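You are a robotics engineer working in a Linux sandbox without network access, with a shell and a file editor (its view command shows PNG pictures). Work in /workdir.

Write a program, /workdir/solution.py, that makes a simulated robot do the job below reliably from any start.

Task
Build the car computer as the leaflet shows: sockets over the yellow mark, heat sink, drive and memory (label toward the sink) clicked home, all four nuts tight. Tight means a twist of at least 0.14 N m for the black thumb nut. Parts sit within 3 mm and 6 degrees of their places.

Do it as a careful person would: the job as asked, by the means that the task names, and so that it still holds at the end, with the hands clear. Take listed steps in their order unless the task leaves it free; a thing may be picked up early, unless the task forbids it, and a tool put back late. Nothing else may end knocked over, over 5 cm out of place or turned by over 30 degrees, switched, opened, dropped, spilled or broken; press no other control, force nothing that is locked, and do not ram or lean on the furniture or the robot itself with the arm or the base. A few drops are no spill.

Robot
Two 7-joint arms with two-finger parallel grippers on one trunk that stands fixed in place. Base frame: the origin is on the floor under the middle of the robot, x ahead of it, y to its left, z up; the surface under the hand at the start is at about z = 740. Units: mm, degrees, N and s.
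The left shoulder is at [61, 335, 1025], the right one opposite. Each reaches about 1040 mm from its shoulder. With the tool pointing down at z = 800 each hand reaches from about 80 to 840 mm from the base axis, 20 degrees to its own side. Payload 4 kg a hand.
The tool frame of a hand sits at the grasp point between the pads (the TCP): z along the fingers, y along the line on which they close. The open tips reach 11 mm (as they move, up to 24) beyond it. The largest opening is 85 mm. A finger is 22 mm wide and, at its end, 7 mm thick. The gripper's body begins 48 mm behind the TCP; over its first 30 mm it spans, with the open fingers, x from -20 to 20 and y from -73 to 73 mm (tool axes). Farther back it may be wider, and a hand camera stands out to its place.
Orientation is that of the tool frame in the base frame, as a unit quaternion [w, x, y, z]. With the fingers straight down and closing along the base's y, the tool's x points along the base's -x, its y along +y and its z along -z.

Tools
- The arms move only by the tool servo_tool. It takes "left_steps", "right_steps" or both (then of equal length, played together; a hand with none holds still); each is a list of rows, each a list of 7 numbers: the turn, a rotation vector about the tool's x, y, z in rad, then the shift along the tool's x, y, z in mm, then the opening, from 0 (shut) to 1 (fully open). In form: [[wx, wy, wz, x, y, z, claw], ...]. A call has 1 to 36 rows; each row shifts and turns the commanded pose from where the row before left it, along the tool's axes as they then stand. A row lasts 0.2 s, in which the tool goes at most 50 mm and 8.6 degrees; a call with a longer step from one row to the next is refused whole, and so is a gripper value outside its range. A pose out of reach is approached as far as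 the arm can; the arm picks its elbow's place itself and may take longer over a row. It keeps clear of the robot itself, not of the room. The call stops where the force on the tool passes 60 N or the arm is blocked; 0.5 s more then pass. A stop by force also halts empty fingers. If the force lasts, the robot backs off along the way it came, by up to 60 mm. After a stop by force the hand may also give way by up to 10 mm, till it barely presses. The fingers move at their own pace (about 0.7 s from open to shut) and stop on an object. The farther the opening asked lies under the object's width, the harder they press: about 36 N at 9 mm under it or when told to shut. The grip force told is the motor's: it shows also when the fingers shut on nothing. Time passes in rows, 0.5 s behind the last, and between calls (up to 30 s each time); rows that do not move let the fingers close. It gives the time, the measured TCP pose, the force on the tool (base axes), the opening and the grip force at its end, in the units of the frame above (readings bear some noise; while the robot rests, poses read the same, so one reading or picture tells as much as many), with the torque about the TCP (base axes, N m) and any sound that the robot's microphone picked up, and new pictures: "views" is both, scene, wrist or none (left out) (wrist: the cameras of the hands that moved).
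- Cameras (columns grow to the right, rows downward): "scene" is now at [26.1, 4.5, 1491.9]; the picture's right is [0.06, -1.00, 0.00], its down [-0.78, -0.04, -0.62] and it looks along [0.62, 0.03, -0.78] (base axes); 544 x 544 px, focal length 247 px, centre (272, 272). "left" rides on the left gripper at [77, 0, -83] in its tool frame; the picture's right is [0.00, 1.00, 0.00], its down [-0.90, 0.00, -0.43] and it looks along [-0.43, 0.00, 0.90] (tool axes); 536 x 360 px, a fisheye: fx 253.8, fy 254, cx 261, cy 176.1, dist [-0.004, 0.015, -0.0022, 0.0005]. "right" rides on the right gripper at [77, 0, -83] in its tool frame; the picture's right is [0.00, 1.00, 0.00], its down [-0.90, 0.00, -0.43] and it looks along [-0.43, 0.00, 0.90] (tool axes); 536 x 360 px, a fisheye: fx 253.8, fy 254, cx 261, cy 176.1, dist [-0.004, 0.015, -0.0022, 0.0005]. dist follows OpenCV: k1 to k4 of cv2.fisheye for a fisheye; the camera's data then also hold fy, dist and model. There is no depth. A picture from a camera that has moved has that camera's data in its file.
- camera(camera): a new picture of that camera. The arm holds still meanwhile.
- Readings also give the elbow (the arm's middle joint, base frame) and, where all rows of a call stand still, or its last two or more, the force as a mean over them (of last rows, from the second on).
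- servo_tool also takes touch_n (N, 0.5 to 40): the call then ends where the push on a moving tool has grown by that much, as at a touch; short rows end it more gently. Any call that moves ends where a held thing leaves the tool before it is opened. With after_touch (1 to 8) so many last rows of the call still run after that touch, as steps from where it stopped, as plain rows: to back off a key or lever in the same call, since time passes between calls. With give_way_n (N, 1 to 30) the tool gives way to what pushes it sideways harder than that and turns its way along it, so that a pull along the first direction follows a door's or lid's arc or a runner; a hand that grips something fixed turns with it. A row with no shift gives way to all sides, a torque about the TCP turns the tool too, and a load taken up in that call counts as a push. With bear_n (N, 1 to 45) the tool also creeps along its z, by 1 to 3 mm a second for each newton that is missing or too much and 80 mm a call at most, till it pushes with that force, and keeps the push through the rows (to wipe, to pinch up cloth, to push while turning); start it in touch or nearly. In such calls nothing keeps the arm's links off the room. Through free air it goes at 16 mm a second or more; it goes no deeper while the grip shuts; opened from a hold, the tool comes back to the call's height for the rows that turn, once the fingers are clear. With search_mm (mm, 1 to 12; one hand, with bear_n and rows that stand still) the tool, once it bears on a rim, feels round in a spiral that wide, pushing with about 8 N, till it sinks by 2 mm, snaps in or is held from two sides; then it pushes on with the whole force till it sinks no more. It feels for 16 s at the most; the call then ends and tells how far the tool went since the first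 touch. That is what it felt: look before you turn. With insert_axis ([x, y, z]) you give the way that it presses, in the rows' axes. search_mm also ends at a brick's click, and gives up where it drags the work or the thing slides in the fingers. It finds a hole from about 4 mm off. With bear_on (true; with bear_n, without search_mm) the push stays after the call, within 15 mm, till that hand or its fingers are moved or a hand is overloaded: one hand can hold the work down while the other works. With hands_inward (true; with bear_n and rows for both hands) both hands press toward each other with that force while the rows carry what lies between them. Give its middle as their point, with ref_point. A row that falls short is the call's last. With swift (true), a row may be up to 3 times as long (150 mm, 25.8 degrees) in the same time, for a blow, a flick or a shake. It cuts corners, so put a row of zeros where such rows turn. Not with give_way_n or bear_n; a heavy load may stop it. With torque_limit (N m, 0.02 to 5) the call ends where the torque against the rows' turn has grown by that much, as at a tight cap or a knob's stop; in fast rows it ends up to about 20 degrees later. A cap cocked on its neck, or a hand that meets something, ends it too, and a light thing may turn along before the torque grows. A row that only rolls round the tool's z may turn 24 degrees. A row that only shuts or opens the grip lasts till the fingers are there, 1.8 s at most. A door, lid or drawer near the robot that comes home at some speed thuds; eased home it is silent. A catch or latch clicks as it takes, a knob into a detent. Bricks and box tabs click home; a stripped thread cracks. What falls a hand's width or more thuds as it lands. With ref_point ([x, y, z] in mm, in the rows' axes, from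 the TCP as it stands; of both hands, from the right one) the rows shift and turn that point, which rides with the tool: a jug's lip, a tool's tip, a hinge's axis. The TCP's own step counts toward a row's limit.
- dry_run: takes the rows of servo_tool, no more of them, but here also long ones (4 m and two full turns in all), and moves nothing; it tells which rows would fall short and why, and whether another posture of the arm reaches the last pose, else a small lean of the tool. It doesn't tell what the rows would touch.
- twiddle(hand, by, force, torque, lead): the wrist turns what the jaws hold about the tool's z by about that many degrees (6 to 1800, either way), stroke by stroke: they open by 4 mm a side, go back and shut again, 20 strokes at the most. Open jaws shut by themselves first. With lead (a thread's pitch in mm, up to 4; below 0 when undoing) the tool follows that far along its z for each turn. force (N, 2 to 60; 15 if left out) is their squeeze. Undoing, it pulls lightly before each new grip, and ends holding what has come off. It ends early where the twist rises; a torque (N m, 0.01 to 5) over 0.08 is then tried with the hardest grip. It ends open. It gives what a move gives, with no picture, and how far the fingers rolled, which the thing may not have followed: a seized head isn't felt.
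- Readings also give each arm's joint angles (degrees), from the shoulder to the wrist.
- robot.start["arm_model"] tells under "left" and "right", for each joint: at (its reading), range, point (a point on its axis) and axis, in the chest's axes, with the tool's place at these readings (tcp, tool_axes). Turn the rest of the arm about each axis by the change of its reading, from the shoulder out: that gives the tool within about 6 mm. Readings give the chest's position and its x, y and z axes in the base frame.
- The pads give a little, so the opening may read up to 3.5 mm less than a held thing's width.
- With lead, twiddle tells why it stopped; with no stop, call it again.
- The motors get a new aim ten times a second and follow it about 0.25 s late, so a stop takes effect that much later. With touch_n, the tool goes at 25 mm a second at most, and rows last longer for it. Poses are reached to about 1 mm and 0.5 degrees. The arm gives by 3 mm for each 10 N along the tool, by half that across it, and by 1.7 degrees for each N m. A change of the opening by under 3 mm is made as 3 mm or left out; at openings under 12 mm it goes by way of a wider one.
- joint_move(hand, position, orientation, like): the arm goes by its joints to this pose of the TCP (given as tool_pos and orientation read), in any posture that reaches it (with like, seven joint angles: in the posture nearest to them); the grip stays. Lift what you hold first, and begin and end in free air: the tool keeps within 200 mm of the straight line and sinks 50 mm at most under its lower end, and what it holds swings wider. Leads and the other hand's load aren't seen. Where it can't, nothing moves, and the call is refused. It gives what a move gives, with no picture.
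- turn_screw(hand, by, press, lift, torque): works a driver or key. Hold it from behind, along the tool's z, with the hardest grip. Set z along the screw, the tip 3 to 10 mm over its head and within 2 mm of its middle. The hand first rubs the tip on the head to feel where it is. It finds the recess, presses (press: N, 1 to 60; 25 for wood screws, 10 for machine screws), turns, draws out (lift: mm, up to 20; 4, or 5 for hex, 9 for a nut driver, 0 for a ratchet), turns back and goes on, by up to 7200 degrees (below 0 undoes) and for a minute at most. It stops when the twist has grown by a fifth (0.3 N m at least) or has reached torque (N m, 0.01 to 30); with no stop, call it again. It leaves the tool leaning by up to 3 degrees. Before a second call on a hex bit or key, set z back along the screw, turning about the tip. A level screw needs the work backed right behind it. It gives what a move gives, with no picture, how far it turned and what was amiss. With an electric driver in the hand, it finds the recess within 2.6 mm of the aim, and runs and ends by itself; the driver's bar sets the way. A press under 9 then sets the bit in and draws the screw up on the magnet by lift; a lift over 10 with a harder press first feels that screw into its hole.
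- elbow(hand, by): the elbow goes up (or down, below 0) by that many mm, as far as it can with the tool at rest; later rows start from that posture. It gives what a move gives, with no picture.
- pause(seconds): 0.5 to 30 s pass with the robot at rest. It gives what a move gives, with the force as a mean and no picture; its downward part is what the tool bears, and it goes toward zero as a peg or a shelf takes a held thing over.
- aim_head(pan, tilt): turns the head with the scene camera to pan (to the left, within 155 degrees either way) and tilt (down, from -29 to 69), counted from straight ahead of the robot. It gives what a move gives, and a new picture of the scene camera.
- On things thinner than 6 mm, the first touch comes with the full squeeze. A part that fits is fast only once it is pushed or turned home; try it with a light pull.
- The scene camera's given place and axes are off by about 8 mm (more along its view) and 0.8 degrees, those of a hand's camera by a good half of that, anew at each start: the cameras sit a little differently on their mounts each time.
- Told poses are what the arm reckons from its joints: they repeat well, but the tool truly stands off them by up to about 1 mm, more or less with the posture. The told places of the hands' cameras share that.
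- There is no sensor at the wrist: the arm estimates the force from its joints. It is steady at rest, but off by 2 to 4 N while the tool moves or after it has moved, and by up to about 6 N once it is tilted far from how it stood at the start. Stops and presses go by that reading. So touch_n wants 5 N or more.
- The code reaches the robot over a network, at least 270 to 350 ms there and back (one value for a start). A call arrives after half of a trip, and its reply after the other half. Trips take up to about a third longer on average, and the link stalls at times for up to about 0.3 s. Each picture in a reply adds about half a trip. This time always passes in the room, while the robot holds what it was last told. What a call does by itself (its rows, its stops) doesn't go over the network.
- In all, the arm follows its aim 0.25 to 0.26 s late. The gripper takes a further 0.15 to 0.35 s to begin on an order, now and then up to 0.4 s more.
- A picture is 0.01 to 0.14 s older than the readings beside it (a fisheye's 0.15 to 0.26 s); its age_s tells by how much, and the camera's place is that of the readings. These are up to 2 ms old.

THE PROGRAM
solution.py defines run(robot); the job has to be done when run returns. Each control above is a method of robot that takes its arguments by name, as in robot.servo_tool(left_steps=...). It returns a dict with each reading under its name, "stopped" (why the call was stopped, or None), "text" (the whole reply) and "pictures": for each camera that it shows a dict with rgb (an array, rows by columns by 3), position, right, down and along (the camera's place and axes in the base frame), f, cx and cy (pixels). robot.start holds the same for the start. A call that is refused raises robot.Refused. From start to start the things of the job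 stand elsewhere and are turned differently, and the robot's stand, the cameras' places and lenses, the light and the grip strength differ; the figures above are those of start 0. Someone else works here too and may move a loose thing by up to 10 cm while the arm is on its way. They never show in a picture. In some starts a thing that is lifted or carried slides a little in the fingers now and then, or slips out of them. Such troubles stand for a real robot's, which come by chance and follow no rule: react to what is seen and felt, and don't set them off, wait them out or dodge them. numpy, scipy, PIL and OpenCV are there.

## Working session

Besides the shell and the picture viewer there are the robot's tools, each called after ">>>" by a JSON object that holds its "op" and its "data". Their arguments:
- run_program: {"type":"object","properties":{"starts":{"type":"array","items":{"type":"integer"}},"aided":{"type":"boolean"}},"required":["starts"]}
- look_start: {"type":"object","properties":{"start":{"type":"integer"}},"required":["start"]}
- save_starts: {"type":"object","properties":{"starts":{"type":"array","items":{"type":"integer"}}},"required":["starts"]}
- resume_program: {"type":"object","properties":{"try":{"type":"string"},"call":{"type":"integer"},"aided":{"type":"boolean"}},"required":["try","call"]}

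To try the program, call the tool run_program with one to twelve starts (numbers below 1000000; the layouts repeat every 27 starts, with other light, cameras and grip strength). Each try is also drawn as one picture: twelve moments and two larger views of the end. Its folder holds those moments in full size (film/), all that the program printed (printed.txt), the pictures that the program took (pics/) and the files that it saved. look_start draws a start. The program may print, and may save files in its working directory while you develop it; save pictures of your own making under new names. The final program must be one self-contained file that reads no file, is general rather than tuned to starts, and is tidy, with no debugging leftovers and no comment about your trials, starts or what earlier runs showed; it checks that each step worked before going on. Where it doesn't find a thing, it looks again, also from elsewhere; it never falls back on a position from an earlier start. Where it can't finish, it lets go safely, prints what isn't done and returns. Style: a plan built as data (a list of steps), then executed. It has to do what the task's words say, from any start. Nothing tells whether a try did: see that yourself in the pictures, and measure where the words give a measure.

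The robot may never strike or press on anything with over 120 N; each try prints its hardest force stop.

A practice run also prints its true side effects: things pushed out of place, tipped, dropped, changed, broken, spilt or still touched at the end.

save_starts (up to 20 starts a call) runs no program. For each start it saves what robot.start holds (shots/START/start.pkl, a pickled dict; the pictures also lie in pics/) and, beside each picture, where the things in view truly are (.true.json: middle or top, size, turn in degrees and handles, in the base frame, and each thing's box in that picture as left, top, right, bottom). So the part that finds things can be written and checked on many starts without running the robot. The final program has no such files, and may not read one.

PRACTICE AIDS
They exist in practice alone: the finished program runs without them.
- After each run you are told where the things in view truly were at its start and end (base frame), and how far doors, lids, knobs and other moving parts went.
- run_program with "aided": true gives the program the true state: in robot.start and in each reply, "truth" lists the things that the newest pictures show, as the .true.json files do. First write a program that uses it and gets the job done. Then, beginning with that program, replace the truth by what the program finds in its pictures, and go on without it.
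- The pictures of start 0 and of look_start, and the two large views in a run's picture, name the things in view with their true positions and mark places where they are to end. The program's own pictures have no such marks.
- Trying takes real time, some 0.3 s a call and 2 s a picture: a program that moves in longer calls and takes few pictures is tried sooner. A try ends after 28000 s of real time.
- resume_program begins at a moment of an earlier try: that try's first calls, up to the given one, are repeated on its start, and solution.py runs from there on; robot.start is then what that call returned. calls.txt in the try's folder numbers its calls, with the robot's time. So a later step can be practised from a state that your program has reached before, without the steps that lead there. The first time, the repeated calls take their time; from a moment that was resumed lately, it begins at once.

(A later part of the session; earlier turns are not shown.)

```bash
cd /workdir; cat src/00_head* src/01_geom* src/06_arm*
```

```text
"""Builds the car computer: finds the parts with the hand cameras, fits them in the leaflet's order."""
import contextlib
import functools
import itertools
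import math
import re
from collections import namedtuple

import cv2
import numpy as np
from scipy.spatial.transform import Rotation


class Trouble(Exception):
    """Something did not go as it should."""


class Blocked(Trouble):
    """A hand could not get to where it was sent."""


# ---------------------------------------------------------------- geometry

UP = np.array([0.0, 0.0, 1.0])


def unit(v):
    v = np.asarray(v, float)
    return v / np.maximum(np.linalg.norm(v, axis=-1, keepdims=True), 1e-9)


def wrap(angle):
    return (angle + 180.0) % 360.0 - 180.0


def frame(at=(0, 0, 0), turn=None):
    """A 4 x 4 pose from a place and a rotation matrix."""
    pose = np.eye(4)
    pose[:3, 3] = at
    if turn is not None:
        pose[:3, :3] = turn
    return pose


def spin(axis, degrees):
    return cv2.Rodrigues(unit(axis) * math.radians(degrees))[0]


def rotation(vector):
    """The rotation matrix of a rotation vector in degrees."""
    return cv2.Rodrigues(np.radians(np.asarray(vector, float)))[0]


def rotation_vector(turn):
    return Rotation.from_matrix(turn).as_rotvec(degrees=True)


def swing(a, b):
    """The shortest rotation that takes direction a to direction b."""
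    a, b = unit(a), unit(b)
    axis = np.cross(a, b)
    if np.linalg.norm(axis) < 1e-9:
        return np.eye(3) if a @ b > 0 else spin(np.cross(a, [0.6, 0.8, 0.0]), 180)
    return spin(axis, angle_between(a, b))


def angle_between(a, b):
    return math.degrees(math.acos(np.clip(unit(a) @ unit(b), -1, 1)))


def inverse(pose):
    return np.linalg.inv(pose)


def apply(pose, points):
    return np.asarray(points, float) @ pose[:3, :3].T + pose[:3, 3]


def shifted(pose, by):
    return frame(pose[:3, 3] + by, pose[:3, :3])


def raised(pose, height):
    return shifted(pose, height * UP)


def nudged(pose, step):
    """The pose shifted by step[:3] and turned about its origin by step[3:], in its own axes."""
    return pose @ frame(step[:3], rotation(step[3:6]))


def heading(v):
    return math.degrees(math.atan2(v[1], v[0]))


def tilt_of(pose):
    return angle_between(pose[:3, 2], UP)


def flat(x, y, z, yaw):
    return frame((x, y, z), spin(UP, yaw))


def levelled(pose):
    return frame(pose[:3, 3], swing(pose[:3, 2], UP) @ pose[:3, :3])


def gap(a, b):
    """Distance and angle between two poses."""
    return (np.linalg.norm(a[:3, 3] - b[:3, 3]),
            np.linalg.norm(rotation_vector(a[:3, :3].T @ b[:3, :3])))


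# ---------------------------------------------------------------- arms

ROOF = TABLE + 108  # a hand or load above this height clears all that is on the bench
STIFFNESS = 1.5  # N/mm
ELBOW_RADIUS = 78
HAND_BALLS = np.array([(0, 0, -309, 68), (70, 0, -94, 72), (0, 0, -45, 85)])  # round wrist, camera and fingers


def tool_pose(at, yaw, lean=(0, 0, 0)):
    """Fingers down, turned by yaw (0: camera toward the robot), then leant by a rotation vector."""
    return frame(at, rotation(lean) @ spin(UP, yaw) @ FINGERS_DOWN)


def backed(tool, distance):
    return shifted(tool, -distance * tool[:3, 2])


def view_pose(target, distance, yaw, pitch, roll):
    """A tool pose from which the camera sees the target just above the fingers."""
    tool = tool_pose((0, 0, 0), yaw) @ frame(turn=spin((1, 0, 0), roll) @ spin((0, 1, 0), pitch))
    return shifted(tool, target - apply(tool @ CAMERA_IN_TOOL, distance * unit((0, -0.14, 1))))


class Walls:
    """Planes that the arms keep off, each given by a point and the direction away from it."""

    def __init__(self, points, normals):
        self.normals = unit(normals)
        self.offsets = (self.normals * points).sum(1)

    def clearance(self, points):
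        return (points @ self.normals.T - self.offsets).min(-1)


class Linkage:
    """An arm's joints. The robot turns them as little as it can, so its postures can be foreseen."""

    def __init__(self, model, chest):
        self.points, self.axes = np.add(model["point"], chest), np.array(model["axis"])
        self.at, self.limits = np.array(model["at"]), np.array(model["range"])[:, 1]
        self.tool = frame(np.add(model["tcp"], chest), np.transpose(model["tool_axes"]))

    def chain(self, angles):
        """The joints' places, the tool's pose and how each joint moves it (in radians and 300 mm)."""
        moved, points, axes = np.eye(4), [], []
        for point, axis, change in zip(self.points, self.axes, angles - self.at):
            points.append(apply(moved, point))
            axes.append(moved[:3, :3] @ axis)
            turn = spin(axis, change)
            moved = moved @ frame(point - turn @ point, turn)
        tool = moved @ self.tool
        return np.array(points), tool, np.c_[np.cross(axes, tool[:3, 3] - points) / 300, axes].T

    def toward(self, angles, goal):
        for share in (0.5, 1, 1):
            _, tool, slopes = self.chain(angles)
            miss = np.r_[np.degrees(goal[:3, 3] - tool[:3, 3]) / 300, rotation_vector(goal[:3, :3] @ tool[:3, :3].T)]
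            angles = angles + share * slopes.T @ np.linalg.solve(slopes @ slopes.T + 1e-4 * np.eye(6), miss)
        return angles

    def swings(self, angles):
        """Runs of postures, each a small step from the last, that swing the elbow while the tool stays put."""
        _, tool, slopes = self.chain(angles)
        free, runs = np.linalg.svd(slopes)[2][-1], [[]]
        for way in (free, -free):
            run, posture = [], angles
            for _ in range(9):
                posture = self.toward(posture + 28 * way, tool)
                if (np.abs(posture) > self.limits - 2)[::2].any() or (np.abs(posture) > self.limits).any():
                    break
                run = [*run, posture]
                runs.append(run)
                onward = np.linalg.svd(self.chain(posture)[2])[2][-1]
                way = onward * np.sign(onward @ way)
        return runs


class Arm:
    def __init__(self, robot, name, readings):
        self.robot, self.name, self.readings = robot, name, readings
        self.linkage = Linkage(robot.start["arm_model"][name], robot.start["chest position"])
        joints = self.linkage.points
        self.shoulder, self.hand = joints[1], math.dist(self.linkage.tool[:3, 3], joints[5])
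        self.upper, self.fore = math.dist(joints[1], joints[3]), math.dist(joints[3], joints[5])
        self.side = 1 if name == "left" else -1
        outward = np.array([[0, self.side, 0]])
        self.walls = Walls(self.shoulder + 180 * outward, -outward)  # assumed until the bench has been seen
        self.shunned = []  # tool poses that have led to trouble
        self.camera, self.bias = Camera(), np.zeros(3)
        self.claw, self.clicked = 85.0, False
        self.load, self.width = None, 0.0
        self.held = self.gripped = np.eye(4)  # the load's pose in the tool's frame: as last seen, and as taken
        self.aim = self.pose  # the pose last commanded, from which the next rows count

    def read(self, key):
        return np.array(self.readings[f"{self.name}_{key}"], float)

    @property
    def opening(self):
        return float(self.read("grip_width"))

    @property
    def pose(self):
        w, x, y, z = self.read("orientation")
        return frame(self.read("tool_pos") + self.bias, Rotation.from_quat([x, y, z, w]).as_matrix())

    @property
    def slid(self):
        """How far the load seems to have slid toward the finger tips; one picture may be wrong about that."""
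        return max(self.held[2, 3] - self.gripped[2, 3], 0)

    def call(self, control, **arguments):
        try:
            reply = getattr(self.robot, control)(**arguments)
        except self.robot.Refused as refusal:
            raise Blocked(f"the robot refused a move: {refusal}") from None
        self.readings.update(reply)
        stopped = reply.get("stopped") or ""
        if control != "camera" and ("now the measured one" in stopped or control != "servo_tool"):
            self.aim = self.pose
        self.clicked |= any(line.startswith("heard") and ("snap" in line or "click" in line)
                            for line in reply["text"].splitlines())
        if self.load:
            self.load.pose = self.pose @ self.held
            if self.opening < 0.6 * self.width or "left the tool" in stopped:
                thing, self.load = self.load, None
                thing.lose()
                raise Trouble(f"the {thing.kind.name} slipped out of the fingers")
        return reply

    # ---- what is within reach

    def wrist(self, tools):
        """Where the wrist is, seen from the shoulder, for one tool pose or an array of them."""
        return tools[..., :3, 3] - self.hand * tools[..., :3, 2] - self.shoulder

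    def spare(self, tools):
        return self.upper + self.fore - np.linalg.norm(self.wrist(tools), axis=-1)

    def bearing(self, tools):
        wrist = self.wrist(tools)
        return np.degrees(np.arctan2(wrist[..., 1], wrist[..., 0]))

    def wrist_angles(self, tools):
        """With the elbow up: how far the forearm is turned, the wrist bent and the hand rolled."""
        wrist, bearing = self.wrist(tools), np.radians(self.bearing(tools))
        span = np.linalg.norm(wrist, axis=-1)
        dip = np.arccos(wrist[..., 2] / span) + np.arccos(
            np.clip((span ** 2 + self.fore ** 2 - self.upper ** 2) / (2 * span * self.fore), -1, 1))
        along, under = (np.einsum("i...,...ij->j...", [np.sin(a) * np.cos(bearing), np.sin(a) * np.sin(bearing),
                                                       np.cos(a)], tools[..., :3, :3]) for a in (dip, dip + np.pi / 2))
        off = np.hypot(*along[:2]) + 1e-9
        return np.degrees([np.arccos(np.clip(under[2] / off, -1, 1)), np.arctan2(off, along[2]),
                           np.arctan2(along[1], along[0])])

    def yaw(self, tool, roll=None):
        """The tool's yaw, counted on past a full turn so that it goes with the hand's roll."""
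        near = self.bearing(tool) + 180 + (self.wrist_angles(tool)[2] if roll is None else roll)
        return near + wrap(heading((tool[1, 1] - tool[0, 0], -tool[1, 0] - tool[0, 1])) - near)

    def off_walls(self, tools):
        return np.all([self.walls.clearance(tools[..., :3, :] @ (*ball[:3], 1)) > ball[3] for ball in HAND_BALLS], 0)

    def strain(self, tools):
        """How awkward each tool pose is with the elbow up; infinite where it is out of reach."""
        wrist, spare = self.wrist(tools), np.minimum(self.spare(tools), self.spare(tools + frame(40 * UP) - np.eye(4)))
        span, (turn, bend, roll) = np.linalg.norm(wrist, axis=-1), np.abs(self.wrist_angles(tools))
        lean = np.degrees(np.arccos(np.clip(-tools[..., 2, 2], -1, 1)))
        cost = 0.03 * roll + 0.3 * lean + 0.4 * sum(np.maximum(0, excess) for excess in (
            45 - spare, roll - 110, bend - 95, 35 - bend, turn - 90, 380 - span))
        for pose in self.shunned:
            cost = cost + 25 * (np.abs(tools - pose)[..., :3, :] < (0.35, 0.35, 0.35, 45)).all((-1, -2))
        on_side = self.side * (self.shoulder + wrist)[..., 1] > -170
        possible = np.all([spare > 6, span > 300, turn < 130, bend < 110, roll < 155, lean < 66, on_side], 0)
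        return np.where(possible & self.off_walls(tools) & self.off_walls(tools @ frame(-50 * UP)), cost, np.inf)

    def within_reach(self, tool, spare=5):
        """The pose, drawn toward the shoulder as far as it has to be."""
        for _ in range(150):
            if self.spare(tool) >= spare:
                return tool
            tool = shifted(tool, -2 * unit(self.wrist(tool) * (1, 1, 0)))
        raise Blocked(f"a place lies far out of the {self.name} arm's reach")

    def lowest(self, tool):
        """The height of the lowest point of the hand and its load."""
        points = hand_body(round(self.claw)).points
        if self.load:
            points = np.r_[points, apply(self.held, self.load.kind.points)]
        return apply(tool, points)[:, 2].min()

    # ---- minding the elbow

    def elbow_room(self, angles):
        return self.walls.clearance(self.linkage.chain(angles)[0][3]) - ELBOW_RADIUS

    def foresee(self, angles, path):
        """Along a path: the room between elbow and walls, and how uneasy the posture is (above 1: too much)."""
        rooms, uneases = [], []
        for pose in path:
            angles = self.linkage.toward(angles, self.within_reach(pose, 12))
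            elbow, wrist = self.linkage.chain(angles)[0][[3, 5]] - self.shoulder
            across = unit(np.cross(UP, wrist))
            swivel = math.degrees(math.atan2(abs(elbow @ across), elbow @ np.cross(unit(wrist), across)))
            rooms.append(self.elbow_room(angles))
            uneases.append(max(swivel / 45, 1.5 - rooms[-1] / 40, 1.7 - angles[5] / 25,
                               1.1 + (abs(angles) - self.linkage.limits).max() / 40))
        return np.array(rooms), np.array(uneases)

    def swing_elbow(self, path):
        """Takes up, with the tool at rest, the posture from which the path is easiest."""
        angles = self.read("joint angles")

        def cost(run):
            excess = np.maximum(self.foresee([angles, *run][-1], path)[1] - 0.7, 0)
            return np.average(excess ** 2, weights=0.9 ** np.arange(len(path))) + 0.002 * len(run)

        place = {"position": self.read("tool_pos").tolist(), "orientation": self.read("orientation").tolist()}
        least = min(self.elbow_room(angles), 25)
        runs = [run for run in self.linkage.swings(angles) if all(self.elbow_room(step) >= least for step in run)]
        for posture in min(runs, key=cost):
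            self.call("joint_move", hand=self.name, like=posture.tolist(), **place)

    def fly(self, *goals, speed):
        """Moves by way of high goals, halting up there to swing the elbow aside where that is needed."""
        path, done = [self.aim, *self.path(goals, speed, 8)], 0
        high = [k for k, pose in enumerate(path) if self.lowest(pose) > ROOF - 5]
        for halt in [*high[:-1:5], *high[-1:], len(path) - 1]:
            rooms, uneases = self.foresee(self.read("joint angles"), path[done:])
            if uneases.max() <= 1:
                halt = len(path) - 1
            if rooms[:halt + 1 - done].min() < min(rooms[0], 5):
                raise Blocked(f"the {self.name} elbow would meet a wall")
            if halt > done:
                self.glide(path[done + 1:halt + 1])
            done = halt
            if done == len(path) - 1:
                return
            self.swing_elbow(path[done:])

    # ---- moving

    def path(self, goals, speed, turn):
        """Poses along straight runs through the goals, turning the way round which keeps off the wrist's stop."""
        path, last, yaw0 = [], self.aim, self.yaw(self.aim, -self.side * self.read("joint angles")[6])
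        for goal in goals:
            yaw1 = yaw0 + wrap(self.yaw(goal) - yaw0) if gap(last, goal)[1] < 10 else self.yaw(goal)
            lean0, lean1 = (rotation_vector(swing(-UP, pose[:3, 2])) for pose in (last, goal))
            leans = [lean0, lean1]
            if min(np.linalg.norm([lean0, lean1, lean1 - lean0], axis=1)) > 25:  # else the wrist might flip over
                leans.insert(1, np.zeros(3))
            start, way = last[:3, 3], goal[:3, 3] - last[:3, 3]
            angle = abs(yaw1 - yaw0) + (len(leans) - 1) * np.linalg.norm(np.diff(leans, axis=0), axis=1).max()
            count = max(1, math.ceil(max(np.linalg.norm(way) / speed, angle / turn)))
            for share in np.arange(1, count + 1) / count:
                lean = [np.interp(share, np.linspace(0, 1, len(leans)), part) for part in np.transpose(leans)]
                path.append(tool_pose(start + share * way, yaw0 + share * (yaw1 - yaw0), lean))
            last, yaw0 = path[-1], yaw1
            if np.linalg.norm(way) > 20:
                path.append(last)
        return path

    def play(self, path, **options):
        """Sends the tool through the poses, one to a row, and tells why it was stopped, if it was."""
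        for first in range(0, len(path), 36):
            rows = []
            for pose in path[first:first + 36]:
                step, self.aim = inverse(self.aim) @ pose, pose
                rows.append(np.r_[np.radians(rotation_vector(step[:3, :3])), step[:3, 3], self.claw / 85].tolist())
            stopped = self.call("servo_tool", **{f"{self.name}_steps": rows}, views="none", **options)["stopped"]
            if stopped:
                return stopped
        return None

    def glide(self, path):
        """Follows a path through free air; where the tool ends up corrects what is known of its aim."""
        stopped = self.play(path)
        distance, angle = gap(self.aim, self.pose)
        offset = inverse(self.aim) @ self.pose
        share = 1.0 if stopped or distance > 1.8 or angle > 1.2 else 0.3
        self.aim = nudged(self.aim, share * np.r_[offset[:3, 3], rotation_vector(offset[:3, :3])])
        if stopped:
            raise Blocked(f"the {self.name} arm was {stopped}")

    def move(self, *goals, speed, turn=8.0):
        self.glide(self.path(goals, speed, turn))

    def settle(self, goal):
        """Moves to a nearby pose, and again if it is missed."""
        for _ in range(3):
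            self.move(goal, speed=15)
            if gap(goal, self.pose)[0] < 0.9:
                return
        if gap(goal, self.pose)[0] > 3:
            raise Blocked(f"the {self.name} arm fell short")

    def feel(self, goal, speed, force=9):
        """Goes toward the goal till it is there or something holds it up; tells how far it is left short."""
        way = unit(goal[:3, 3] - self.aim[:3, 3])
        left = np.inf
        for _ in range(6):
            stopped = self.play(self.path([goal], speed, 3), touch_n=force)
            left, before = (goal[:3, 3] - self.pose[:3, 3]) @ way, left
            if stopped:
                self.aim = shifted(goal, -left * way)
            if not stopped or before - left < 1 or left < 1:
                break
        return left

    def press(self, force, **options):
        """Bears straight down with this force, which leaves the aim below the tool by what the arm gives."""
        self.play([self.aim] * 5, bear_n=force, insert_axis=(-self.pose[2, :3]).tolist(), **options)
        over = self.pose if options else self.aim
        self.aim = raised(over, self.pose[2, 3] - over[2, 3] - max(self.read("ft_force")[2], 0) / STIFFNESS)

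    def grip(self, opening):
        self.claw = float(min(opening, 85))
        self.play([self.aim])
        return self.opening

    def look(self):
        shot = Shot(self.call("camera", camera=self.name)["pictures"][self.name], self.camera, self.opening)
        drift = shot.tool[:3, 3] - self.pose[:3, 3]
        self.bias, self.aim = self.bias + drift, shifted(self.aim, drift)
        if self.load:
            self.load.pose = shot.tool @ self.held
        return shot
```

```bash
cd /workdir; cat src/09_job*
```

```text
# ---------------------------------------------------------------- doing the work

NUT_TORQUE, THREAD_PITCH = 0.25, 0.7

# Views as (yaw from the wrist's middle, pitch, roll).
CLOSE_VIEWS = ((-40, -4, 0), (40, -4, 0))
FURTHER_VIEWS = ((-105, -15, 0), (0, 12, 0), (105, -15, 0))
CALIBRATION_VIEWS = ((130, -15, 0), (70, -10, 0), (30, 0, 20), (0, 0, 0), (-30, 0, -20), (-70, -10, 0), (-130, -15, 0))


class Job:
    def __init__(self, robot):
        readings = dict(robot.start)
        self.arms = [Arm(robot, name, readings) for name in ("left", "right")]
        self.bench = Bench()
        self.planner = Planner(self.bench, self.arms)
        self.attempt = 0  # how often the present step has been tried before
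        self.origin = None  # where the thing last taken lay
        self.rolled = 0.0  # how far the present nut has been turned

    # ---- getting about and looking

    def travel(self, arm, goal):
        """Goes up, over and down to the goal, with the other arm out of the way."""
        for other in self.arms:
            if other is not arm:
                self.park(other)
        try:
            self.hop(arm, goal)
        except Blocked:
            arm.shunned.append(goal)
            raise

    def hop(self, arm, goal):
        ends = (arm.pose, goal)
        height = max(pose[2, 3] + ROOF - arm.lowest(pose) for pose in ends)
        vias = [arm.within_reach(raised(pose, height - pose[2, 3])) for pose in ends if pose[2, 3] < height - 4]
        arm.fly(*vias, goal, speed=30 if arm.load else 45)

    def park(self, arm):
        place = (430, 360 * arm.side, 1000)
        if math.dist(arm.pose[:3, 3], place) > 20:
            self.hop(arm, tool_pose(place, 180))

    def nearest_arm(self, point):
        return min(self.arms, key=lambda arm: math.dist(arm.shoulder, point))

    def view(self, arm, target, angles, distance):
        """A picture of the target from as near as is safe, leaning as the reach and the walls ask."""
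        bearing = heading(target - arm.shoulder)
        yaw = bearing + 180 + angles[0] + 12 * (0, 1, -1)[self.attempt % 3]
        if not arm.load:
            arm.claw = 85.0
        for aside, lean in itertools.product((0, 12, 24, 36), range(0, 41, 8)):
            over = frame(target, spin((1, 0, 0), -aside) @ spin(spin(UP, bearing)[:, 1], -lean)) @ frame(-target)
            for far in range(distance, 400, 5):
                tool = over @ view_pose(target, far, yaw, *angles[1:])
                if arm.spare(tool) > 20 and arm.off_walls(tool) and arm.lowest(tool) > ROOF:
                    self.travel(arm, tool)
                    arm.play([arm.aim])
                    return arm.look()
        raise Blocked(f"the {arm.name} camera cannot get a view")

    def views(self, arm, targets, angles, distance=185):
        """Pictures of each target from each angle, leaving out those that the arm cannot get to."""
        shots = []
        for target, angle in itertools.product(targets, angles):
            with contextlib.suppress(Blocked):
                shots.append(self.view(arm, np.array(target, float), angle, distance))
        return shots

    def survey(self):
        shots, places = [], ((420, 300), (570, 300), (720, 300), (720, 80), (570, 80), (420, 80))
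        for arm in self.arms:
            own = self.views(arm, [(x, arm.side * y, TABLE) for x, y in places], [(0, 8, 0)], 280)
            if own:
                arm.camera.balance(own)
            shots += own
        return shots

    def locate(self, arm, thing):
        """Looks closely where a loose thing was; gives it as it lies now, or None."""
        centre, shots = thing.middle, []
        for angles, radius in ((CLOSE_VIEWS, 60), (FURTHER_VIEWS, 130)):
            shots += self.views(arm, [centre], angles)
            if angles is CLOSE_VIEWS and (thing.kind in self.bench.upset or not thing.match):
                continue
            seen = self.bench.refresh(shots, centre, radius, thing.kind)
            near = min(seen, key=lambda new: math.dist(new.middle, centre), default=None)
            if near and math.dist(near.middle, centre) < 40 and (lies_flat(near.pose) or angles is FURTHER_VIEWS):
                return near
        return None

    def measure(self, thing, shots, slack, reaches=(6, 4, 2.5, 1.5, 1.5), least=0.4):
        """Fits a known thing anew to the pictures; tells whether it matched."""
        covers = covers_of(other for other in self.bench.others(thing) if other.kind is not WORK
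                           and math.dist(other.middle, thing.middle) < 130)
        pose, share = fit(thing.kind.solids, thing.pose, shots, slack, reaches, covers)
        if share > least:
            self.bench.update(thing, pose)
        return share > least

    def find_assembly(self, arm, seat):
        """Measures the thing that has this seat; looks round for it if it has gone."""
        thing, shots = self.bench.the(seat.on), []
        for angles in (CLOSE_VIEWS, FURTHER_VIEWS):
            shots += self.views(arm, [thing.middle], angles, 200)
            if shots and self.measure(thing, shots, (4, 4, 0.5, 0.3, 0.3, 4), (9, 6, 4, 2.5, 1.5, 1.5)):
                return shots
        if not shots or not self.bench.find_again(shots):
            raise Trouble("the assembly is not to be seen")
        return shots

    def sits(self, arm, step, proud):
        """Whether new pictures show a part in the step's seat, at most this far above it."""
        shots = self.find_assembly(arm, step.seat)
        for angles in ((), FURTHER_VIEWS):
            shots += self.views(arm, [apply(self.bench.place(step.seat), step.kind.middle)], angles)
            height = self.bench.height_in(step.kind, step.seat, shots)
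            if height is not None and -3.5 < height < proud:
                return True
        return False

    # ---- taking and letting go

    def pick(self, way):
        arm, thing, grasp = way.arm, way.thing, way.grasp
        thing.pose, held = way.start, inverse(grasp.pose)
        depth = tip_reach(grasp.width) - apply(held, thing.kind.points)[:, 2].min()
        arm.claw = float(grasp.width + SLACK_OPEN)
        self.travel(arm, arm.within_reach(backed(thing.pose @ grasp.pose, depth + 12)))
        edge_on = thing.kind is CARD and tilt_of(thing.pose) < 10
        slack, least = ((0.3, 0.1, 0.1, 0.1, 0.1, 0.3), 0.1) if edge_on else ((2, 2, 0.3, 0.3, 0.3, 2), 0.3)
        arm.shunned.append(thing.pose @ grasp.pose)  # unless it goes well
        if not self.measure(thing, [arm.look()], slack, (6, 4, 2.5, 1.5), least):
            raise Trouble(f"the {thing.kind.name} is no longer where it was seen")
        goal = thing.pose @ grasp.pose
        arm.settle(backed(goal, depth + 3))
        if arm.feel(raised(goal, -grasp.dip), 4, 11) > 2.5 + grasp.dip:
            raise Trouble(f"the fingers were held up on the way down to the {thing.kind.name}")
        arm.width = arm.grip(0)
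        if not -min(4, grasp.width / 2) < arm.width - grasp.width < 3:
            raise Trouble(f"the fingers did not close on the {thing.kind.name} as they should")
        arm.held = arm.gripped = frame(-(inverse(goal) @ arm.pose)[:3, 3] * (1, 0, 1)) @ held
        arm.load, self.origin = thing, thing.pose
        arm.shunned.pop()
        arm.move(raised(arm.aim, 14), speed=4)

    def check_hold(self, way, shot):
        """Measures how the part sits in the fingers, unless they hide most of it."""
        arm, kind = way.arm, way.thing.kind
        if way.grasp.width < 10:
            return
        pivot = shot.tool @ inverse(way.grasp.pose) @ way.grasp.pinch
        seen = [fit(kind.solids, raised(shot.tool @ arm.gripped, -slid), [shot], (0.4, 0.2, 2, 0.3, 0.6, 0.4),
                    (5, 3, 1.5, 1.5), pivot=pivot) for slid in (0, 5, 10, 15)]
        pose, share = max(seen, key=lambda trial: trial[1] + 0.25 * (trial is seen[0]))
        if share > 0.3:
            arm.held = inverse(shot.tool) @ pose
            if abs(arm.held[2, 3] - arm.gripped[2, 3]) < 2:  # so little is more likely the picture's error
                arm.held[2, 3] = arm.gripped[2, 3]

    def release(self, arm):
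        """Opens the fingers a little and draws them clear."""
        thing, arm.load = arm.load, None
        depth = tip_reach(arm.opening) - apply(arm.held, thing.kind.points)[:, 2].min()
        arm.grip(arm.opening + SLACK_RELEASE)
        arm.move(arm.within_reach(backed(arm.pose, depth + 8)), speed=10)

    def set_down(self, arm, pose):
        """Lowers the load from just above this pose till it stands, and lets go."""
        goal = pose @ inverse(arm.held)
        arm.settle(raised(goal, 9))
        arm.feel(raised(goal, -1), 2)
        self.release(arm)

    def put_down(self, way):
        arm, holder = way.arm, way.thing.kind.holder
        if holder and tilt_of(way.goal) < 5:
            return self.slide_on(way, holder)
        self.travel(arm, raised(way.goal @ inverse(arm.held), 20))
        self.check_hold(way, arm.look())
        self.set_down(arm, way.goal)

    def recover(self):
        """Leaves both hands empty and clear of the work: what is held goes back where it was taken."""
        for arm in self.arms:
            if arm.load:
                with contextlib.suppress(Trouble):
                    self.hop(arm, raised(self.origin @ inverse(arm.held), 20))
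                    self.set_down(arm, self.origin)
            if arm.load:
                arm.feel(raised(arm.aim, TABLE - arm.lowest(arm.aim)), 4)
                self.release(arm)
            if arm.lowest(arm.pose) < ROOF - 5:
                arm.grip(max(arm.claw, arm.opening + SLACK_RELEASE * (arm.claw < 1)))
                arm.move(arm.within_reach(backed(arm.pose, 40)), speed=10)

    def choose(self, step):
        """The loose part to take next, and the arm for it: first one that fell or is in the way, else the easiest."""
        if not self.bench.loose(step.kind):
            self.bench.take_stock(self.survey())
        things, base = self.bench.loose(step.kind), self.bench.the(BASE)
        if not things and step.kind.holder:  # seen from afar and edge on it is easily missed
            things = [Thing(step.kind, self.bench.place(step.kind.holder))]
        if not things:
            raise Trouble(f"no loose {step.kind.name} is to be seen")
        things = [thing for thing in things if not thing.match or base.covers(thing.middle)] or things
        ways = [self.planner.direct(thing, thing.pose, step.seat) for thing in things if thing.match]
        if any(ways):
            way = min(filter(None, ways), key=lambda way: way.cost - 20 * way.thing.match)
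            return way.arm, way.thing
        thing = max(things, key=lambda thing: thing.pose[2, 2] + thing.match)
        return self.nearest_arm(thing.middle), thing

    def fetch(self, step):
        """Takes a part in the grasp that its seat needs, after setting it upright or nearer if need be."""
        for _ in range(8):
            thing = self.locate(*self.choose(step))
            if not thing:
                continue
            way, final = self.planner.route(thing, step.seat)
            self.pick(way)
            if final:
                return way
            self.put_down(way)
        raise Trouble(f"the {step.kind.name} could not be taken")

    # ---- putting a part in

    def bring(self, way, seat):
        """Carries the part to just above its entry; gives the tool's pose for when it is home."""
        arm, on, twin = way.arm, self.bench.the(seat.on), inverse(self.bench.place(seat)) @ way.goal

        def home():
            return self.bench.place(seat) @ twin @ inverse(arm.held)

        for _ in range(3):
            self.travel(arm, arm.within_reach(raised(home(), max(ROOF - arm.lowest(home()), seat.entry + 6))))
            shot = arm.look()
            self.check_hold(way, shot)
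            if self.measure(on, [shot], (2, 2, 0.3, 0.15, 0.15, 1.5), least=0.3):
                break
            self.find_assembly(arm, seat)
        else:
            raise Trouble(f"the place for the {way.thing.kind.name} is not to be seen")
        arm.feel(raised(home(), seat.entry + 6), 12)
        shot = arm.look()
        self.check_hold(way, shot)
        self.measure(on, [shot], (0.7, 0.7, 0.2, 0.1, 0.1, 0.5), (3, 2, 1.5), 0.3)
        arm.settle(raised(home(), seat.entry + 3))
        return home()

    def enter(self, way, seat, depth):
        """Brings the part and lowers it this far into its entry, feeling round for it if need be."""
        arm = way.arm
        for _ in range(2):
            home = self.bring(way, seat)
            arm.clicked = False
            arm.feel(raised(home, max(seat.entry - 7, -2)), 1.5)
            for search in ({}, {"search_mm": 3}):
                if arm.pose[2, 3] - home[2, 3] + arm.slid > seat.entry - depth and not arm.clicked:
                    arm.press(10, **search)
            if arm.pose[2, 3] - home[2, 3] < seat.entry - depth or arm.clicked:
                return home
            way = way._replace(goal=home @ arm.held)
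        raise Trouble(f"the {way.thing.kind.name} would not go in")

    def slide_on(self, way, seat):
        """Lowers a part over the studs, or into its holder."""
        arm, home = way.arm, self.enter(way, seat, 3.2)
        arm.feel(raised(arm.aim, home[2, 3] - 0.5 - arm.aim[2, 3]), 4)
        for search in ({}, {"search_mm": 2}):
            if arm.pose[2, 3] - home[2, 3] > 4:
                arm.press(8, **search)
        if arm.pose[2, 3] - home[2, 3] > 4 and way.thing.kind is not SPACER:
            raise Trouble(f"the {way.thing.kind.name} sticks on the studs")
        self.release(arm)

    def plug_in(self, way, seat):
        """Sets a part in its socket and pushes it, harder each time, till it clicks."""
        arm = way.arm
        self.enter(way, seat, {SINK: -1.5, DRIVE: 3, CARD: 1.5}[way.thing.kind])
        for force in (20, 28, 36, 45):
            arm.press(force)
            if arm.clicked:
                break
        self.release(arm)

    def set_on(self, way, seat):
        """Sets a nut on the start of its thread."""
        arm, home = way.arm, self.enter(way, seat, 2.4)
        arm.press(5)
        if arm.pose[2, 3] - home[2, 3] + arm.slid < 1.2:
            raise Trouble("the nut went past its stud")
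        arm.load, self.rolled = None, 0.0
        arm.grip(arm.opening + SLACK_RELEASE)

    # ---- making it fast

    def inspect(self, arm, step):
        if not self.sits(arm, step, 4):
            raise Trouble(f"the {step.kind.name} does not sit in its place")

    def stand_over(self, arm, point, opening):
        """Brings the fingers, straight down, to just above a point of the assembly."""
        arm.claw = opening
        tool = tool_pose(point, heading(point - arm.shoulder) + 180)
        self.travel(arm, arm.within_reach(raised(tool, 25)))
        arm.settle(raised(tool, 8))
        return tool

    def push_home(self, arm, step):
        """Presses on top of a part with shut fingers till it clicks, unless it has."""
        if arm.clicked:
            return
        top = apply(self.bench.place(step.seat), (0, 0, step.kind.bounds.high[2] + tip_reach(0)))
        tool = self.stand_over(arm, top + 3 * UP, 0.0)
        arm.feel(raised(tool, -5), 2)
        for force in (25, 35, 45, 45):
            if not arm.clicked:
                arm.press(force)
        arm.move(raised(tool, 15), speed=5)
        if not arm.clicked:
            raise Trouble(f"the {step.kind.name} did not click")

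    def tighten(self, arm, step):
        """Turns a nut down till it is tight."""
        home = apply(self.bench.place(step.seat), NUT.grasps[0].pose[:3, 3])
        if math.dist(arm.pose[:3, 3], home) > 12:
            self.stand_over(arm, home + 10 * UP, 22.0 + SLACK_OPEN)
        for _ in range(8):
            height = max(4.2 - THREAD_PITCH * self.rolled / 360, 0)
            arm.settle(frame(home + height * UP, swing(arm.pose[:3, 2], -UP) @ arm.pose[:3, :3]))
            reply = arm.call("twiddle", hand=arm.name, by=900, lead=THREAD_PITCH, torque=NUT_TORQUE)
            arm.claw = arm.opening
            turned = float(re.search(r"fingers rolled: (-?[\d.]+)", reply["text"]).group(1))
            self.rolled += turned
            if arm.opening < 20:
                raise Trouble("the nut came off its stud")
            if "torque" in (reply["stopped"] or "") and turned < 45:
                break
        else:
            raise Trouble("the nut does not get tight")
        arm.move(raised(arm.pose, 25), speed=10)
        if self.rolled < 1500:
            self.inspect(arm, step)

    # ---- the steps

    def look_round(self, step):
        """Finds the base plate, learns from it how the cameras sit, then finds all the rest."""
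        shots = self.survey()
        self.bench.take_stock(shots, [BASE])
        base = self.bench.the(BASE)
        for arm in self.arms:
            arm.walls = self.bench.walls()
        for arm in reversed(self.arms):
            views = self.views(arm, [base.middle], CALIBRATION_VIEWS, 210)
            if len(views) < 4:
                raise Trouble(f"the {arm.name} camera cannot see the base plate from enough sides")
            (base.pose,), share = calibrate([(BASE.solids, base.pose)], views)
            if share < 0.55:
                arm.camera.remount(np.zeros(6))
                raise Trouble(f"the {arm.name} camera's pictures of the base plate do not agree")
        self.bench.refresh(views, base.middle, 20, BASE)
        self.bench.take_stock(shots, known=self.bench.loose(BASE))

    def lay_base(self, step):
        """Moves the base plate, if need be, to where it lies flat, faces the robot and is within reach."""
        for _ in range(4):
            if not self.bench.loose(BASE):
                self.bench.take_stock(self.survey())
            base = self.bench.the(BASE)
            ways = (self.planner.best_way(base, base.pose, BASE.grasps, [site]) for site in self.planner.sites())
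            way = next(filter(None, itertools.islice(ways, 25)), None)
            if way is None:
                break
            try:
                self.pick(way)
                way.arm.move(*self.planner.low_path(way), speed=10, turn=4)
                self.set_down(way.arm, way.goal)
            finally:
                self.recover()
                self.locate(way.arm, base)
        base = self.bench.the(BASE)
        if tilt_of(base.pose) > 2:
            raise Trouble("the base plate does not lie flat")
        base.pose, base.fitted = BASE.grounded(base.pose), True

    def install(self, step):
        """Puts a part in its seat, unless an earlier attempt has left one there, and makes it fast."""
        arm = self.nearest_arm(self.bench.place(step.seat)[:3, 3])
        if self.attempt:
            self.bench.upset.add(step.kind)
        if self.attempt and self.sits(arm, step, 7):
            arm.clicked = False
        else:
            way = self.fetch(step)
            arm = way.arm
            step.put_in(self, way, step.seat)
        step.make_fast(self, arm, step)
        self.bench.count_in(step.kind, step.seat)


Step = namedtuple("Step", "name action kind seat put_in make_fast", defaults=(None,) * 4)
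SLIDING, CLICKING, SCREWING = (Job.slide_on, Job.inspect), (Job.plug_in, Job.push_home), (Job.set_on, Job.tighten)
PLAN = [
    Step("finding the parts", Job.look_round),
    Step("base plate", Job.lay_base),
    Step("main board", Job.install, BOARD, Seat(BASE, frame((0, 0, 11.6)), 58), *SLIDING),
    Step("heat sink", Job.install, SINK, Seat(BOARD, frame((0, 16, 3)), 3), *CLICKING),
    Step("drive", Job.install, DRIVE, Seat(BOARD, frame((0, -33, 2)), 7), *CLICKING),
    Step("memory", Job.install, CARD, Seat(BOARD, frame((40, 0, 1)), 6.5), *CLICKING),
    *[Step(f"spacer {number}", Job.install, SPACER, Seat(BASE, frame((*stud, 11.6)), 56.4), *SLIDING)
      for number, stud in enumerate(STUDS, 1)],
    Step("top plate", Job.install, PLATE, Seat(BASE, frame((0, 0, 59.6)), 11.4), *SLIDING),
    *[Step(f"nut {number}", Job.install, NUT, Seat(PLATE, frame((*stud, 0)), 8.4), *SCREWING)
      for number, stud in enumerate(STUDS, 1)],
]
ATTEMPTS = 6


def carry_out(job, step):
    """Does one step, trying again after trouble; tells whether it got done."""
    for job.attempt in range(ATTEMPTS):
        try:
            step.action(job, step)
            return True
        except Trouble as trouble:
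            print(f"{step.name}: {trouble}")
            with contextlib.suppress(Trouble):
                job.recover()
    return False


def run(robot):
    job = Job(robot)
    undone = list(itertools.dropwhile(lambda step: carry_out(job, step), PLAN))
    for arm in job.arms:
        with contextlib.suppress(Trouble):
            job.park(arm)
    print("Not done: " + ", ".join(step.name for step in undone) if undone else "The computer is built.")
```

```bash
cd /workdir; cat src/07_bench* src/08_planner*
```

```text
# ---------------------------------------------------------------- the bench

KINDS = (BASE, BOARD, SINK, PLATE, DRIVE, CARD, SPACER, NUT)
SURVEY_AREA = ((230, -560), (900, 500))


class Bench:
    """What is known to be on the table."""

    def __init__(self):
        self.things, self.cloth = [], np.zeros((0, 3))
        self.upset = set()  # kinds that have given trouble, and may lie anyhow

    def loose(self, kind):
        return [thing for thing in self.things if thing.kind is kind and not thing.fitted]

    def the(self, kind):
        for thing in self.things:
            if thing.kind is kind:
                return thing
        raise Trouble(f"the {kind.name} is not to be seen")

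    def others(self, *things):
        return [thing for thing in self.things if thing not in things]

    def place(self, seat):
        return levelled(self.the(seat.on).pose @ seat.pose)

    def update(self, thing, pose):
        """Notes a measured pose; a fitted thing keeps its height and takes the whole assembly along."""
        pose = flat(*pose[:2, 3], thing.pose[2, 3], heading(pose[:3, 0])) if thing.fitted else thing.kind.grounded(pose)
        change = pose @ inverse(thing.pose)
        for other in self.things:
            if other is thing or (thing.fitted and other.fitted):
                other.pose = change @ other.pose

    def count_in(self, kind, seat):
        """Notes that a part has become one with the assembly."""
        part = Thing(kind, self.the(seat.on).pose @ seat.pose, 1.0)
        part.fitted = True
        same = [thing for thing in self.loose(kind)
                if kind.count == 1 or math.dist(thing.middle[:2], part.middle[:2]) < 10]
        self.things = [*self.others(*same), part]

    def walls(self):
        """The wall to the right of the work board, and the leaflet that leans behind it."""
        work = self.the(WORK).pose
        return Walls(apply(work, [(0, -540, 0), (180, 0, -12)]), [work[:3, 1], work[:3, :3] @ (-0.91, 0, 0.42)])

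    def within_field(self, places):
        """Which places lie on the table, short of the leaflet behind the work board."""
        if not self.loose(WORK):
            return np.ones(len(places), bool)
        x = apply(inverse(self.the(WORK).pose), np.c_[places, np.zeros(len(places))])[:, 0]
        return (x > -400) & (x < 160)

    def votes(self, shots, low, high):
        return Votes(shots, low, high, 48 + max([TABLE + 12, *(t.middle[2] for t in self.things if t.fitted)]))

    def find(self, kind, votes, others, least, earlier=()):
        """The things of one kind that the votes and pictures show, besides the others; earlier poses are hints."""
        wanted = kind.count - sum(thing.fitted or kind.count == 1 for thing in others if thing.kind is kind)
        rests, lookalikes = (kind.rests + kind.tumbles, kind.lookalikes) if kind in self.upset else (kind.rests, ())
        places = itertools.islice(votes.search(kind, rests, 0.3, self.within_field), wanted + 2 * (kind.size < 45))
        hints = [[thing.pose] for thing in earlier if thing.match and not lies_flat(thing.pose)]
        if kind.holder:
            hints.append(self.place(kind.holder) @ spins(180))
        found = [recognise(kind, guesses, votes, others, lookalikes) for guesses in (*places, *hints) if wanted]
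        kept = []
        for thing in sorted(filter(None, found), key=lambda thing: -thing.match):
            if thing.match > least and all(math.dist(thing.middle, other.middle) > 9 for other in kept):
                kept.append(thing)
        for thing in kept[:wanted]:
            if kind is WORK:
                thing.pose = flat(*thing.pose[:2, 3], TABLE + 12, heading(thing.pose[:3, 0]))
            votes.explain(thing)
        return kept[:wanted]

    def take_stock(self, shots, kinds=KINDS, known=()):
        """Forgets the loose things, but for the known ones, and finds them afresh in pictures of the whole table."""
        votes = self.votes(shots, *SURVEY_AREA)
        work = self.find(WORK, votes, [], 0.35) or self.loose(WORK)
        self.things = work + [thing for thing in self.things if thing.fitted or thing in known]
        for thing in self.things:
            votes.explain(thing)
        for kind in kinds:
            self.things += self.find(kind, votes, self.things, 0.55)
        places = votes.place(np.argwhere(votes.colours["green"][::2, ::2, :15:2] > 0.6) * 2)
        self.cloth = places[np.abs(places[:, 1] - self.the(WORK).pose[1, 3]) > 320]

    def refresh(self, shots, centre, radius, sought):
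        """Looks over close pictures for the sought kind and the small parts; gives the sought things it saw."""
        votes, seen = self.votes(shots, centre[:2] - radius - sought.size, centre[:2] + radius + sought.size), []
        kinds = [kind for kind in KINDS if kind is sought or kind in (SINK, SPACER, NUT)]
        doubted = [thing for kind in kinds for thing in self.loose(kind)
                   if np.abs(thing.middle - centre)[:2].max() < radius + sought.size]
        for thing in self.others(*doubted):
            votes.explain(thing)
        for kind in kinds:
            old = [thing for thing in self.loose(kind) if thing in doubted or kind.count == 1]
            found = self.find(kind, votes, self.others(*old, *doubted), 0.8, old)
            for thing in old:
                replaced = any(kind.count == 1 or math.dist(thing.middle, new.middle) < 12 for new in found)
                if replaced or (kind is sought and math.dist(thing.middle, centre) < 12):
                    self.things.remove(thing)
            self.things += found
            seen += found if kind is sought else []
        return seen

    def find_again(self, shots):
        """Finds the assembly by its topmost plate after it has been shifted; tells whether it did."""
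        top = max((thing for thing in self.things if thing.fitted and thing.kind in (BASE, BOARD, PLATE)),
                  key=lambda thing: thing.pose[2, 3])
        votes = self.votes(shots, top.middle[:2] - 220, top.middle[:2] + 220)
        votes.floor[:] = top.points[:, 2].min()
        covers = [thing for thing in self.things if thing.fitted and thing is not top]
        for guess in next(votes.search(top.kind, list(filter(lies_flat, top.kind.rests)), 0.1), [])[:12]:
            guess = min(guess @ top.kind.twins, key=lambda pose: gap(pose, top.pose)[1])
            moved = [(thing.kind.solids, guess @ inverse(top.pose) @ thing.pose) for thing in covers]
            pose, share = fit(top.kind.solids, guess, shots, (4, 4, 1, 0.3, 0.3, 8), (12, 8, 5, 3, 2, 1.5), moved)
            if share > 0.5:
                self.update(top, pose)
                return True
        return False

    def height_in(self, kind, seat, shots):
        """How far above this seat the pictures show such a part, square over it; None if they show none."""
        place = self.place(seat)
        middle = apply(place, kind.middle)
        covers = covers_of(thing for thing in self.things if thing.fitted)
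        pose, share = max((fit(kind.solids, raised(place, height), shots, (0.4, 0.4, 1, 0.7, 0.7, 0.7),
                               (3, 2, 1.5), covers) for height in (0, 3.5)), key=lambda trial: trial[1])
        votes = Votes(shots, middle[:2] - kind.size - 15, middle[:2] + kind.size + 15, middle[2] + 40)
        match, offset = share + 0.5 * votes.score(kind, pose), apply(pose, kind.middle) - middle
        return offset[2] if match > 0.7 and np.hypot(*offset[:2]) < 2.8 and gap(pose, place)[1] < 5.5 else None

    def room(self, body, pose, things, most):
        """How far a body at this pose keeps off the table, the cloth and the things, up to `most`."""
        points, back = apply(pose, body.points), inverse(pose)
        reach = Box(points.min(0), points.max(0))
        room = body.nearest(apply(back, self.cloth), min(most, reach.low[2] - TABLE))
        for thing in things:
            if room > 0 and reach.distance(thing.middle[None])[0] < thing.kind.size + 90:
                room = body.apart(thing.kind, back @ thing.pose, room)
        return room

    def level_spots(self, margin):
        """A grid of points that have level ground for this far (along x and y) round them."""
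        work = self.the(WORK)
        grid = np.mgrid[-340:100:10, -300:301:10].reshape(2, -1).T
        beyond = (np.abs(grid) - (140, 300)) / margin
        on_board, on_table = (beyond < -0.75).all(1), beyond[:, 0] > 1.1
        spots = apply(work.pose, np.c_[grid, np.zeros(len(grid))])
        spots[:, 2] = np.where(on_board, TABLE + 12, TABLE)
        return spots[on_board | on_table]

    def free_spots(self, thing, count, spacing, margin):
        """Places, the roomiest first, where a thing has at least this margin round it."""
        spots = self.level_spots(thing.kind.size + 15)
        work = self.the(WORK)
        probes = apply(inverse(work.pose), spots + 5 * UP)
        room = np.min([other.distance(spots + 5 * UP) for other in self.others(thing, work)]
                      + [solid.distance(probes) for solid in work.kind.solids[2:]], axis=0) - thing.kind.size
        merit = np.minimum(room, 50) - 0.04 * np.linalg.norm(spots - thing.middle, axis=1)
        merit = np.where(room > margin, merit - 0.06 * np.abs(spots[:, :2] - (480, 0)).sum(1), -np.inf)
        chosen = []
        while len(chosen) < count and merit.max() > -np.inf:
            chosen.append(spots[merit.argmax()])
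            merit[np.linalg.norm(spots - chosen[-1], axis=1) < spacing] = -np.inf
        return chosen


# ---------------------------------------------------------------- planning grasps

# Taking `thing`, whose pose or one of its twins is `start`, with a grasp and setting it down at `goal`.
Way = namedtuple("Way", "cost arm thing grasp start goal")
SLACK_OPEN, SLACK_RELEASE = 12, 9


def pinches(thing):
    """Upright grasps of all depths across each of the thing's axes that lies about level."""
    axes = [axis for axis in thing.pose[:3, :3].T if abs(axis[2]) < 0.5]
    for axis, side, aside, floor in itertools.product(axes, (90, -90), (0, 5, -5, 10, -10, 15, -15), range(18)):
        ground = flat(*thing.middle[:2], thing.points[:, 2].min(), heading(axis) + side)
        points = apply(inverse(ground), thing.points)
        pinched = points[(np.abs(points[:, 0] - aside) < 8) & (points[:, 2] > floor + 1.2)]
        if len(pinched) > 3 and 0.93 * np.ptp(points[:, 1]) < np.ptp(pinched[:, 1]) < 72:
            at = (aside, (pinched[:, 1].min() + pinched[:, 1].max()) / 2, pinched[:, 2].mean())
            grasp = Grasp(at, round(np.ptp(pinched[:, 1])), 0, 0, floor + 0.2, cost=abs(aside) + 8 * floor, dip=1)
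            grasp.pose, grasp.pinch = inverse(thing.pose) @ ground @ (grasp.pose, grasp.pinch)
            yield grasp


class Planner:
    def __init__(self, bench, arms):
        self.bench, self.arms = bench, arms

    def strains(self, arm, kind, grasps, poses):
        """For each grasp and pose of a part: the tool's pose and its strain, infinite where it meets the ground."""
        tools = poses[None] @ np.array([grasp.pose for grasp in grasps])[:, None]
        strain = arm.strain(tools)
        ground = np.minimum((poses[:, 2, :3] @ kind.points.T).min(1) + poses[:, 2, 3], TABLE + 12)
        for grasp, row, tool in zip(grasps, strain, tools):
            p = np.flatnonzero(np.isfinite(row))
            lowest = (tool[p, 2, :3] @ hand_body(grasp.width).corners.T).min(1) + tool[p, 2, 3]
            row[p[lowest < ground[p] - 0.1]] = np.inf
        return tools, strain

    def crowding(self, tool, opening, thing):
        """What the nearness of other things to the hand costs; it is lifted by what heights may be off."""
        room = self.bench.room(hand_body(opening), raised(tool, 1.5), self.bench.others(thing), 6)
        return 4 * (6 - room) if room > 0.2 else np.inf

    def best_way(self, thing, source, grasps, goals, onward=0.0):
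        """The cheapest way to take the thing from source to one of the goals, each with its onward cost; or None."""
        starts, goals = source @ thing.kind.twins, np.array(goals)

        def cheapest(tools, strains, opening, limit):
            best = limit, None
            for k in np.argsort(strains):
                if strains[k] >= best[0]:
                    break
                cost = strains[k] + self.crowding(tools[k], opening, thing)
                best = (cost, k) if cost < best[0] else best
            return best

        options, best = [], Way(np.inf, *[None] * 5)
        for arm in self.arms:
            (picks, taking), (places, setting) = (self.strains(arm, thing.kind, grasps, poses)
                                                  for poses in (starts, goals))
            setting += onward
            options += [(grasp.cost + taking[g].min() + setting[g].min(), arm, grasp,
                         (picks[g], taking[g]), (places[g], setting[g])) for g, grasp in enumerate(grasps)]
        for least, arm, grasp, pick, place in sorted(options, key=lambda option: option[0]):
            if least >= best.cost - 1:
                break
            limit = best.cost - grasp.cost
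            taking, s = cheapest(*pick, grasp.width + SLACK_OPEN, limit - place[1].min())
            if s is not None:
                setting, g = cheapest(*place, grasp.width + SLACK_RELEASE, limit - taking)
                if g is not None:
                    best = Way(grasp.cost + taking + setting, arm, thing, grasp, starts[s], goals[g])
        return best if best.arm else None

    def outlook(self, kind, grasps, starts, twins, goals, onward=0.0):
        """For each start, what it would cost to take a part from there to one of the goals, given room."""
        starts, costs = (starts[:, None] @ twins).reshape(-1, 4, 4), np.array([[grasp.cost] for grasp in grasps])
        totals = [costs + self.strains(arm, kind, grasps, starts)[1]
                  + (self.strains(arm, kind, grasps, goals)[1] + onward).min(1, keepdims=True) for arm in self.arms]
        return np.min(totals, axis=(0, 1)).reshape(-1, len(twins)).min(1)

    def direct(self, thing, source, seat):
        return self.best_way(thing, source, thing.kind.grasps, self.bench.place(seat) @ thing.kind.twins)

    def detour(self, thing, source, grasps, goals, onward, carry_on):
        """The cheapest way to a goal from which carry_on finds a further way; or None."""
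        for _ in range(16):
            way = self.best_way(thing, source, grasps, goals, onward)
            if not way or carry_on(way.goal):
                return way
            onward = np.where(np.abs(goals - way.goal).max((1, 2)) < 0.6, np.inf, onward)
        return None

    def stopover(self, thing, seat, spots):
        """A way to set the thing upright, or else on its side, from where it can be taken on; or None."""
        kind = thing.kind
        upright, lying = (np.array([kind.resting(turn, spot) for spot in spots for turn in spun(rotations, 30)])
                          for rotations in (UPRIGHT, kind.sides))
        if kind.holder:
            upright = self.bench.place(kind.holder) @ spins(180)
        last = self.outlook(kind, kind.grasps, upright, kind.twins, self.bench.place(seat) @ kind.twins) / 2

        def set_upright(source):
            return self.detour(thing, source, [*kind.grasps, *kind.tipping], upright, last,
                               lambda goal: self.direct(thing, goal, seat))

        way = set_upright(thing.pose)
        if way or not len(lying):
            return way
        onward = self.outlook(kind, kind.tipping, lying, kind.twins[abs(kind.twins[:, 0, 0]) > 0.999], upright, last)
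        return self.detour(thing, thing.pose, kind.tipping, lying, onward, set_upright)

    def way_out(self, thing, spots):
        """A way to lift the thing just as it lies, out of a tight or uneven place, to a free spot; or None."""
        goals = [thing.kind.resting(turn, spot) for spot in spots for turn in spun([thing.pose[:3, :3]], 45)]
        return self.best_way(thing, thing.pose, list(pinches(thing)), goals)

    def route(self, thing, seat):
        """The thing's next move, and whether it ends at the seat."""
        way = self.direct(thing, thing.pose, seat)
        if way:
            return way, True
        spots = self.bench.free_spots(thing, 20, 70, 15)
        for k in range(0, len(spots), 5):
            way = way or self.stopover(thing, seat, spots[k:k + 5])
        way = way or (spots and self.way_out(thing, spots))
        if not way:
            raise Trouble(f"the fingers cannot get at the {thing.kind.name}")
        return way, False

    def shortfall(self, bases):
        """For each pose of the base plate, how much reach is lacking for the work on it."""
        lack = np.zeros(len(bases))
        for step in PLAN:
            if step.kind in (DRIVE, CARD, SPACER):
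                above = bases[:, :3, :] @ (*step.seat.pose[:2, 3], step.seat.entry + 70, 1)
                tools = np.array([tool_pose(at, 0) for at in above])
                arms = [arm for arm in self.arms if step.kind is SPACER
                        or any(arm.spare(tool_pose(part.middle, 0)) > 0 for part in self.bench.loose(step.kind))]
                lack = np.maximum(lack, np.min([25 - arm.spare(tools) for arm in arms or self.arms], axis=0))
        return lack

    def sites(self):
        """The poses that suit the base plate better than its own, best first."""
        base, work = self.bench.the(BASE), self.bench.the(WORK)
        poses = np.array([base.pose, *(BASE.resting(work.pose[:3, :3], spot)
                                       for spot in self.bench.level_spots(np.array([68, 80])))])
        costs = self.shortfall(poses) ** 2 / 4 + 0.25 * np.linalg.norm(poses[:, :3, 3] - base.pose[:3, 3], axis=1)
        costs[1:] += 25 + 20 * (poses[1:, 2, 3] < TABLE + 12)
        for thing in self.bench.others(base):
            points = thing.points[::2] if thing is not work else thing.points[work.kind.points[:, 2] > 1][::3]
            local = (points[:, :2] - poses[:, None, :2, 3]) @ poses[:, :2, :2]
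            room = np.linalg.norm(np.maximum(np.abs(local) - (68, 80), 0), axis=2).min(1)
            costs[1:] += np.where(room[1:] > 6, np.maximum(20 - room[1:], 0), np.inf)
        if tilt_of(base.pose) > 1.5 or abs(heading(base.pose[:3, 0])) > 45:
            costs[0] = np.inf
        return [poses[k] for k in np.argsort(costs) if costs[k] < costs[0]]

    def low_path(self, way):
        """Tool poses that carry the base plate, level and just above all in its way, to over its goal."""
        arm, start = way.arm, way.thing.pose
        yaws = [arm.yaw(pose @ way.grasp.pose) for pose in (start, way.goal)]
        turn = yaws[1] - yaws[0] + wrap(heading(way.goal[:3, 0]) - heading(start[:3, 0]) - yaws[1] + yaws[0])
        shares = np.linspace(0, 1, 3 + int(abs(turn) / 8 + gap(start, way.goal)[0] / 15))
        for height in range(20, 110, 10):
            poses = [flat(*(start + share * (way.goal - start))[:2, 3], way.goal[2, 3] + height,
                          heading(start[:3, 0]) + share * turn) for share in shares]
            if all(self.bench.room(BASE, raised(pose, -12), self.bench.others(way.thing), 6) > 5 for pose in poses):
                break
        return [arm.within_reach(pose @ inverse(arm.held))
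                for pose in (raised(start, poses[0][2, 3] - start[2, 3]), *poses)]
```

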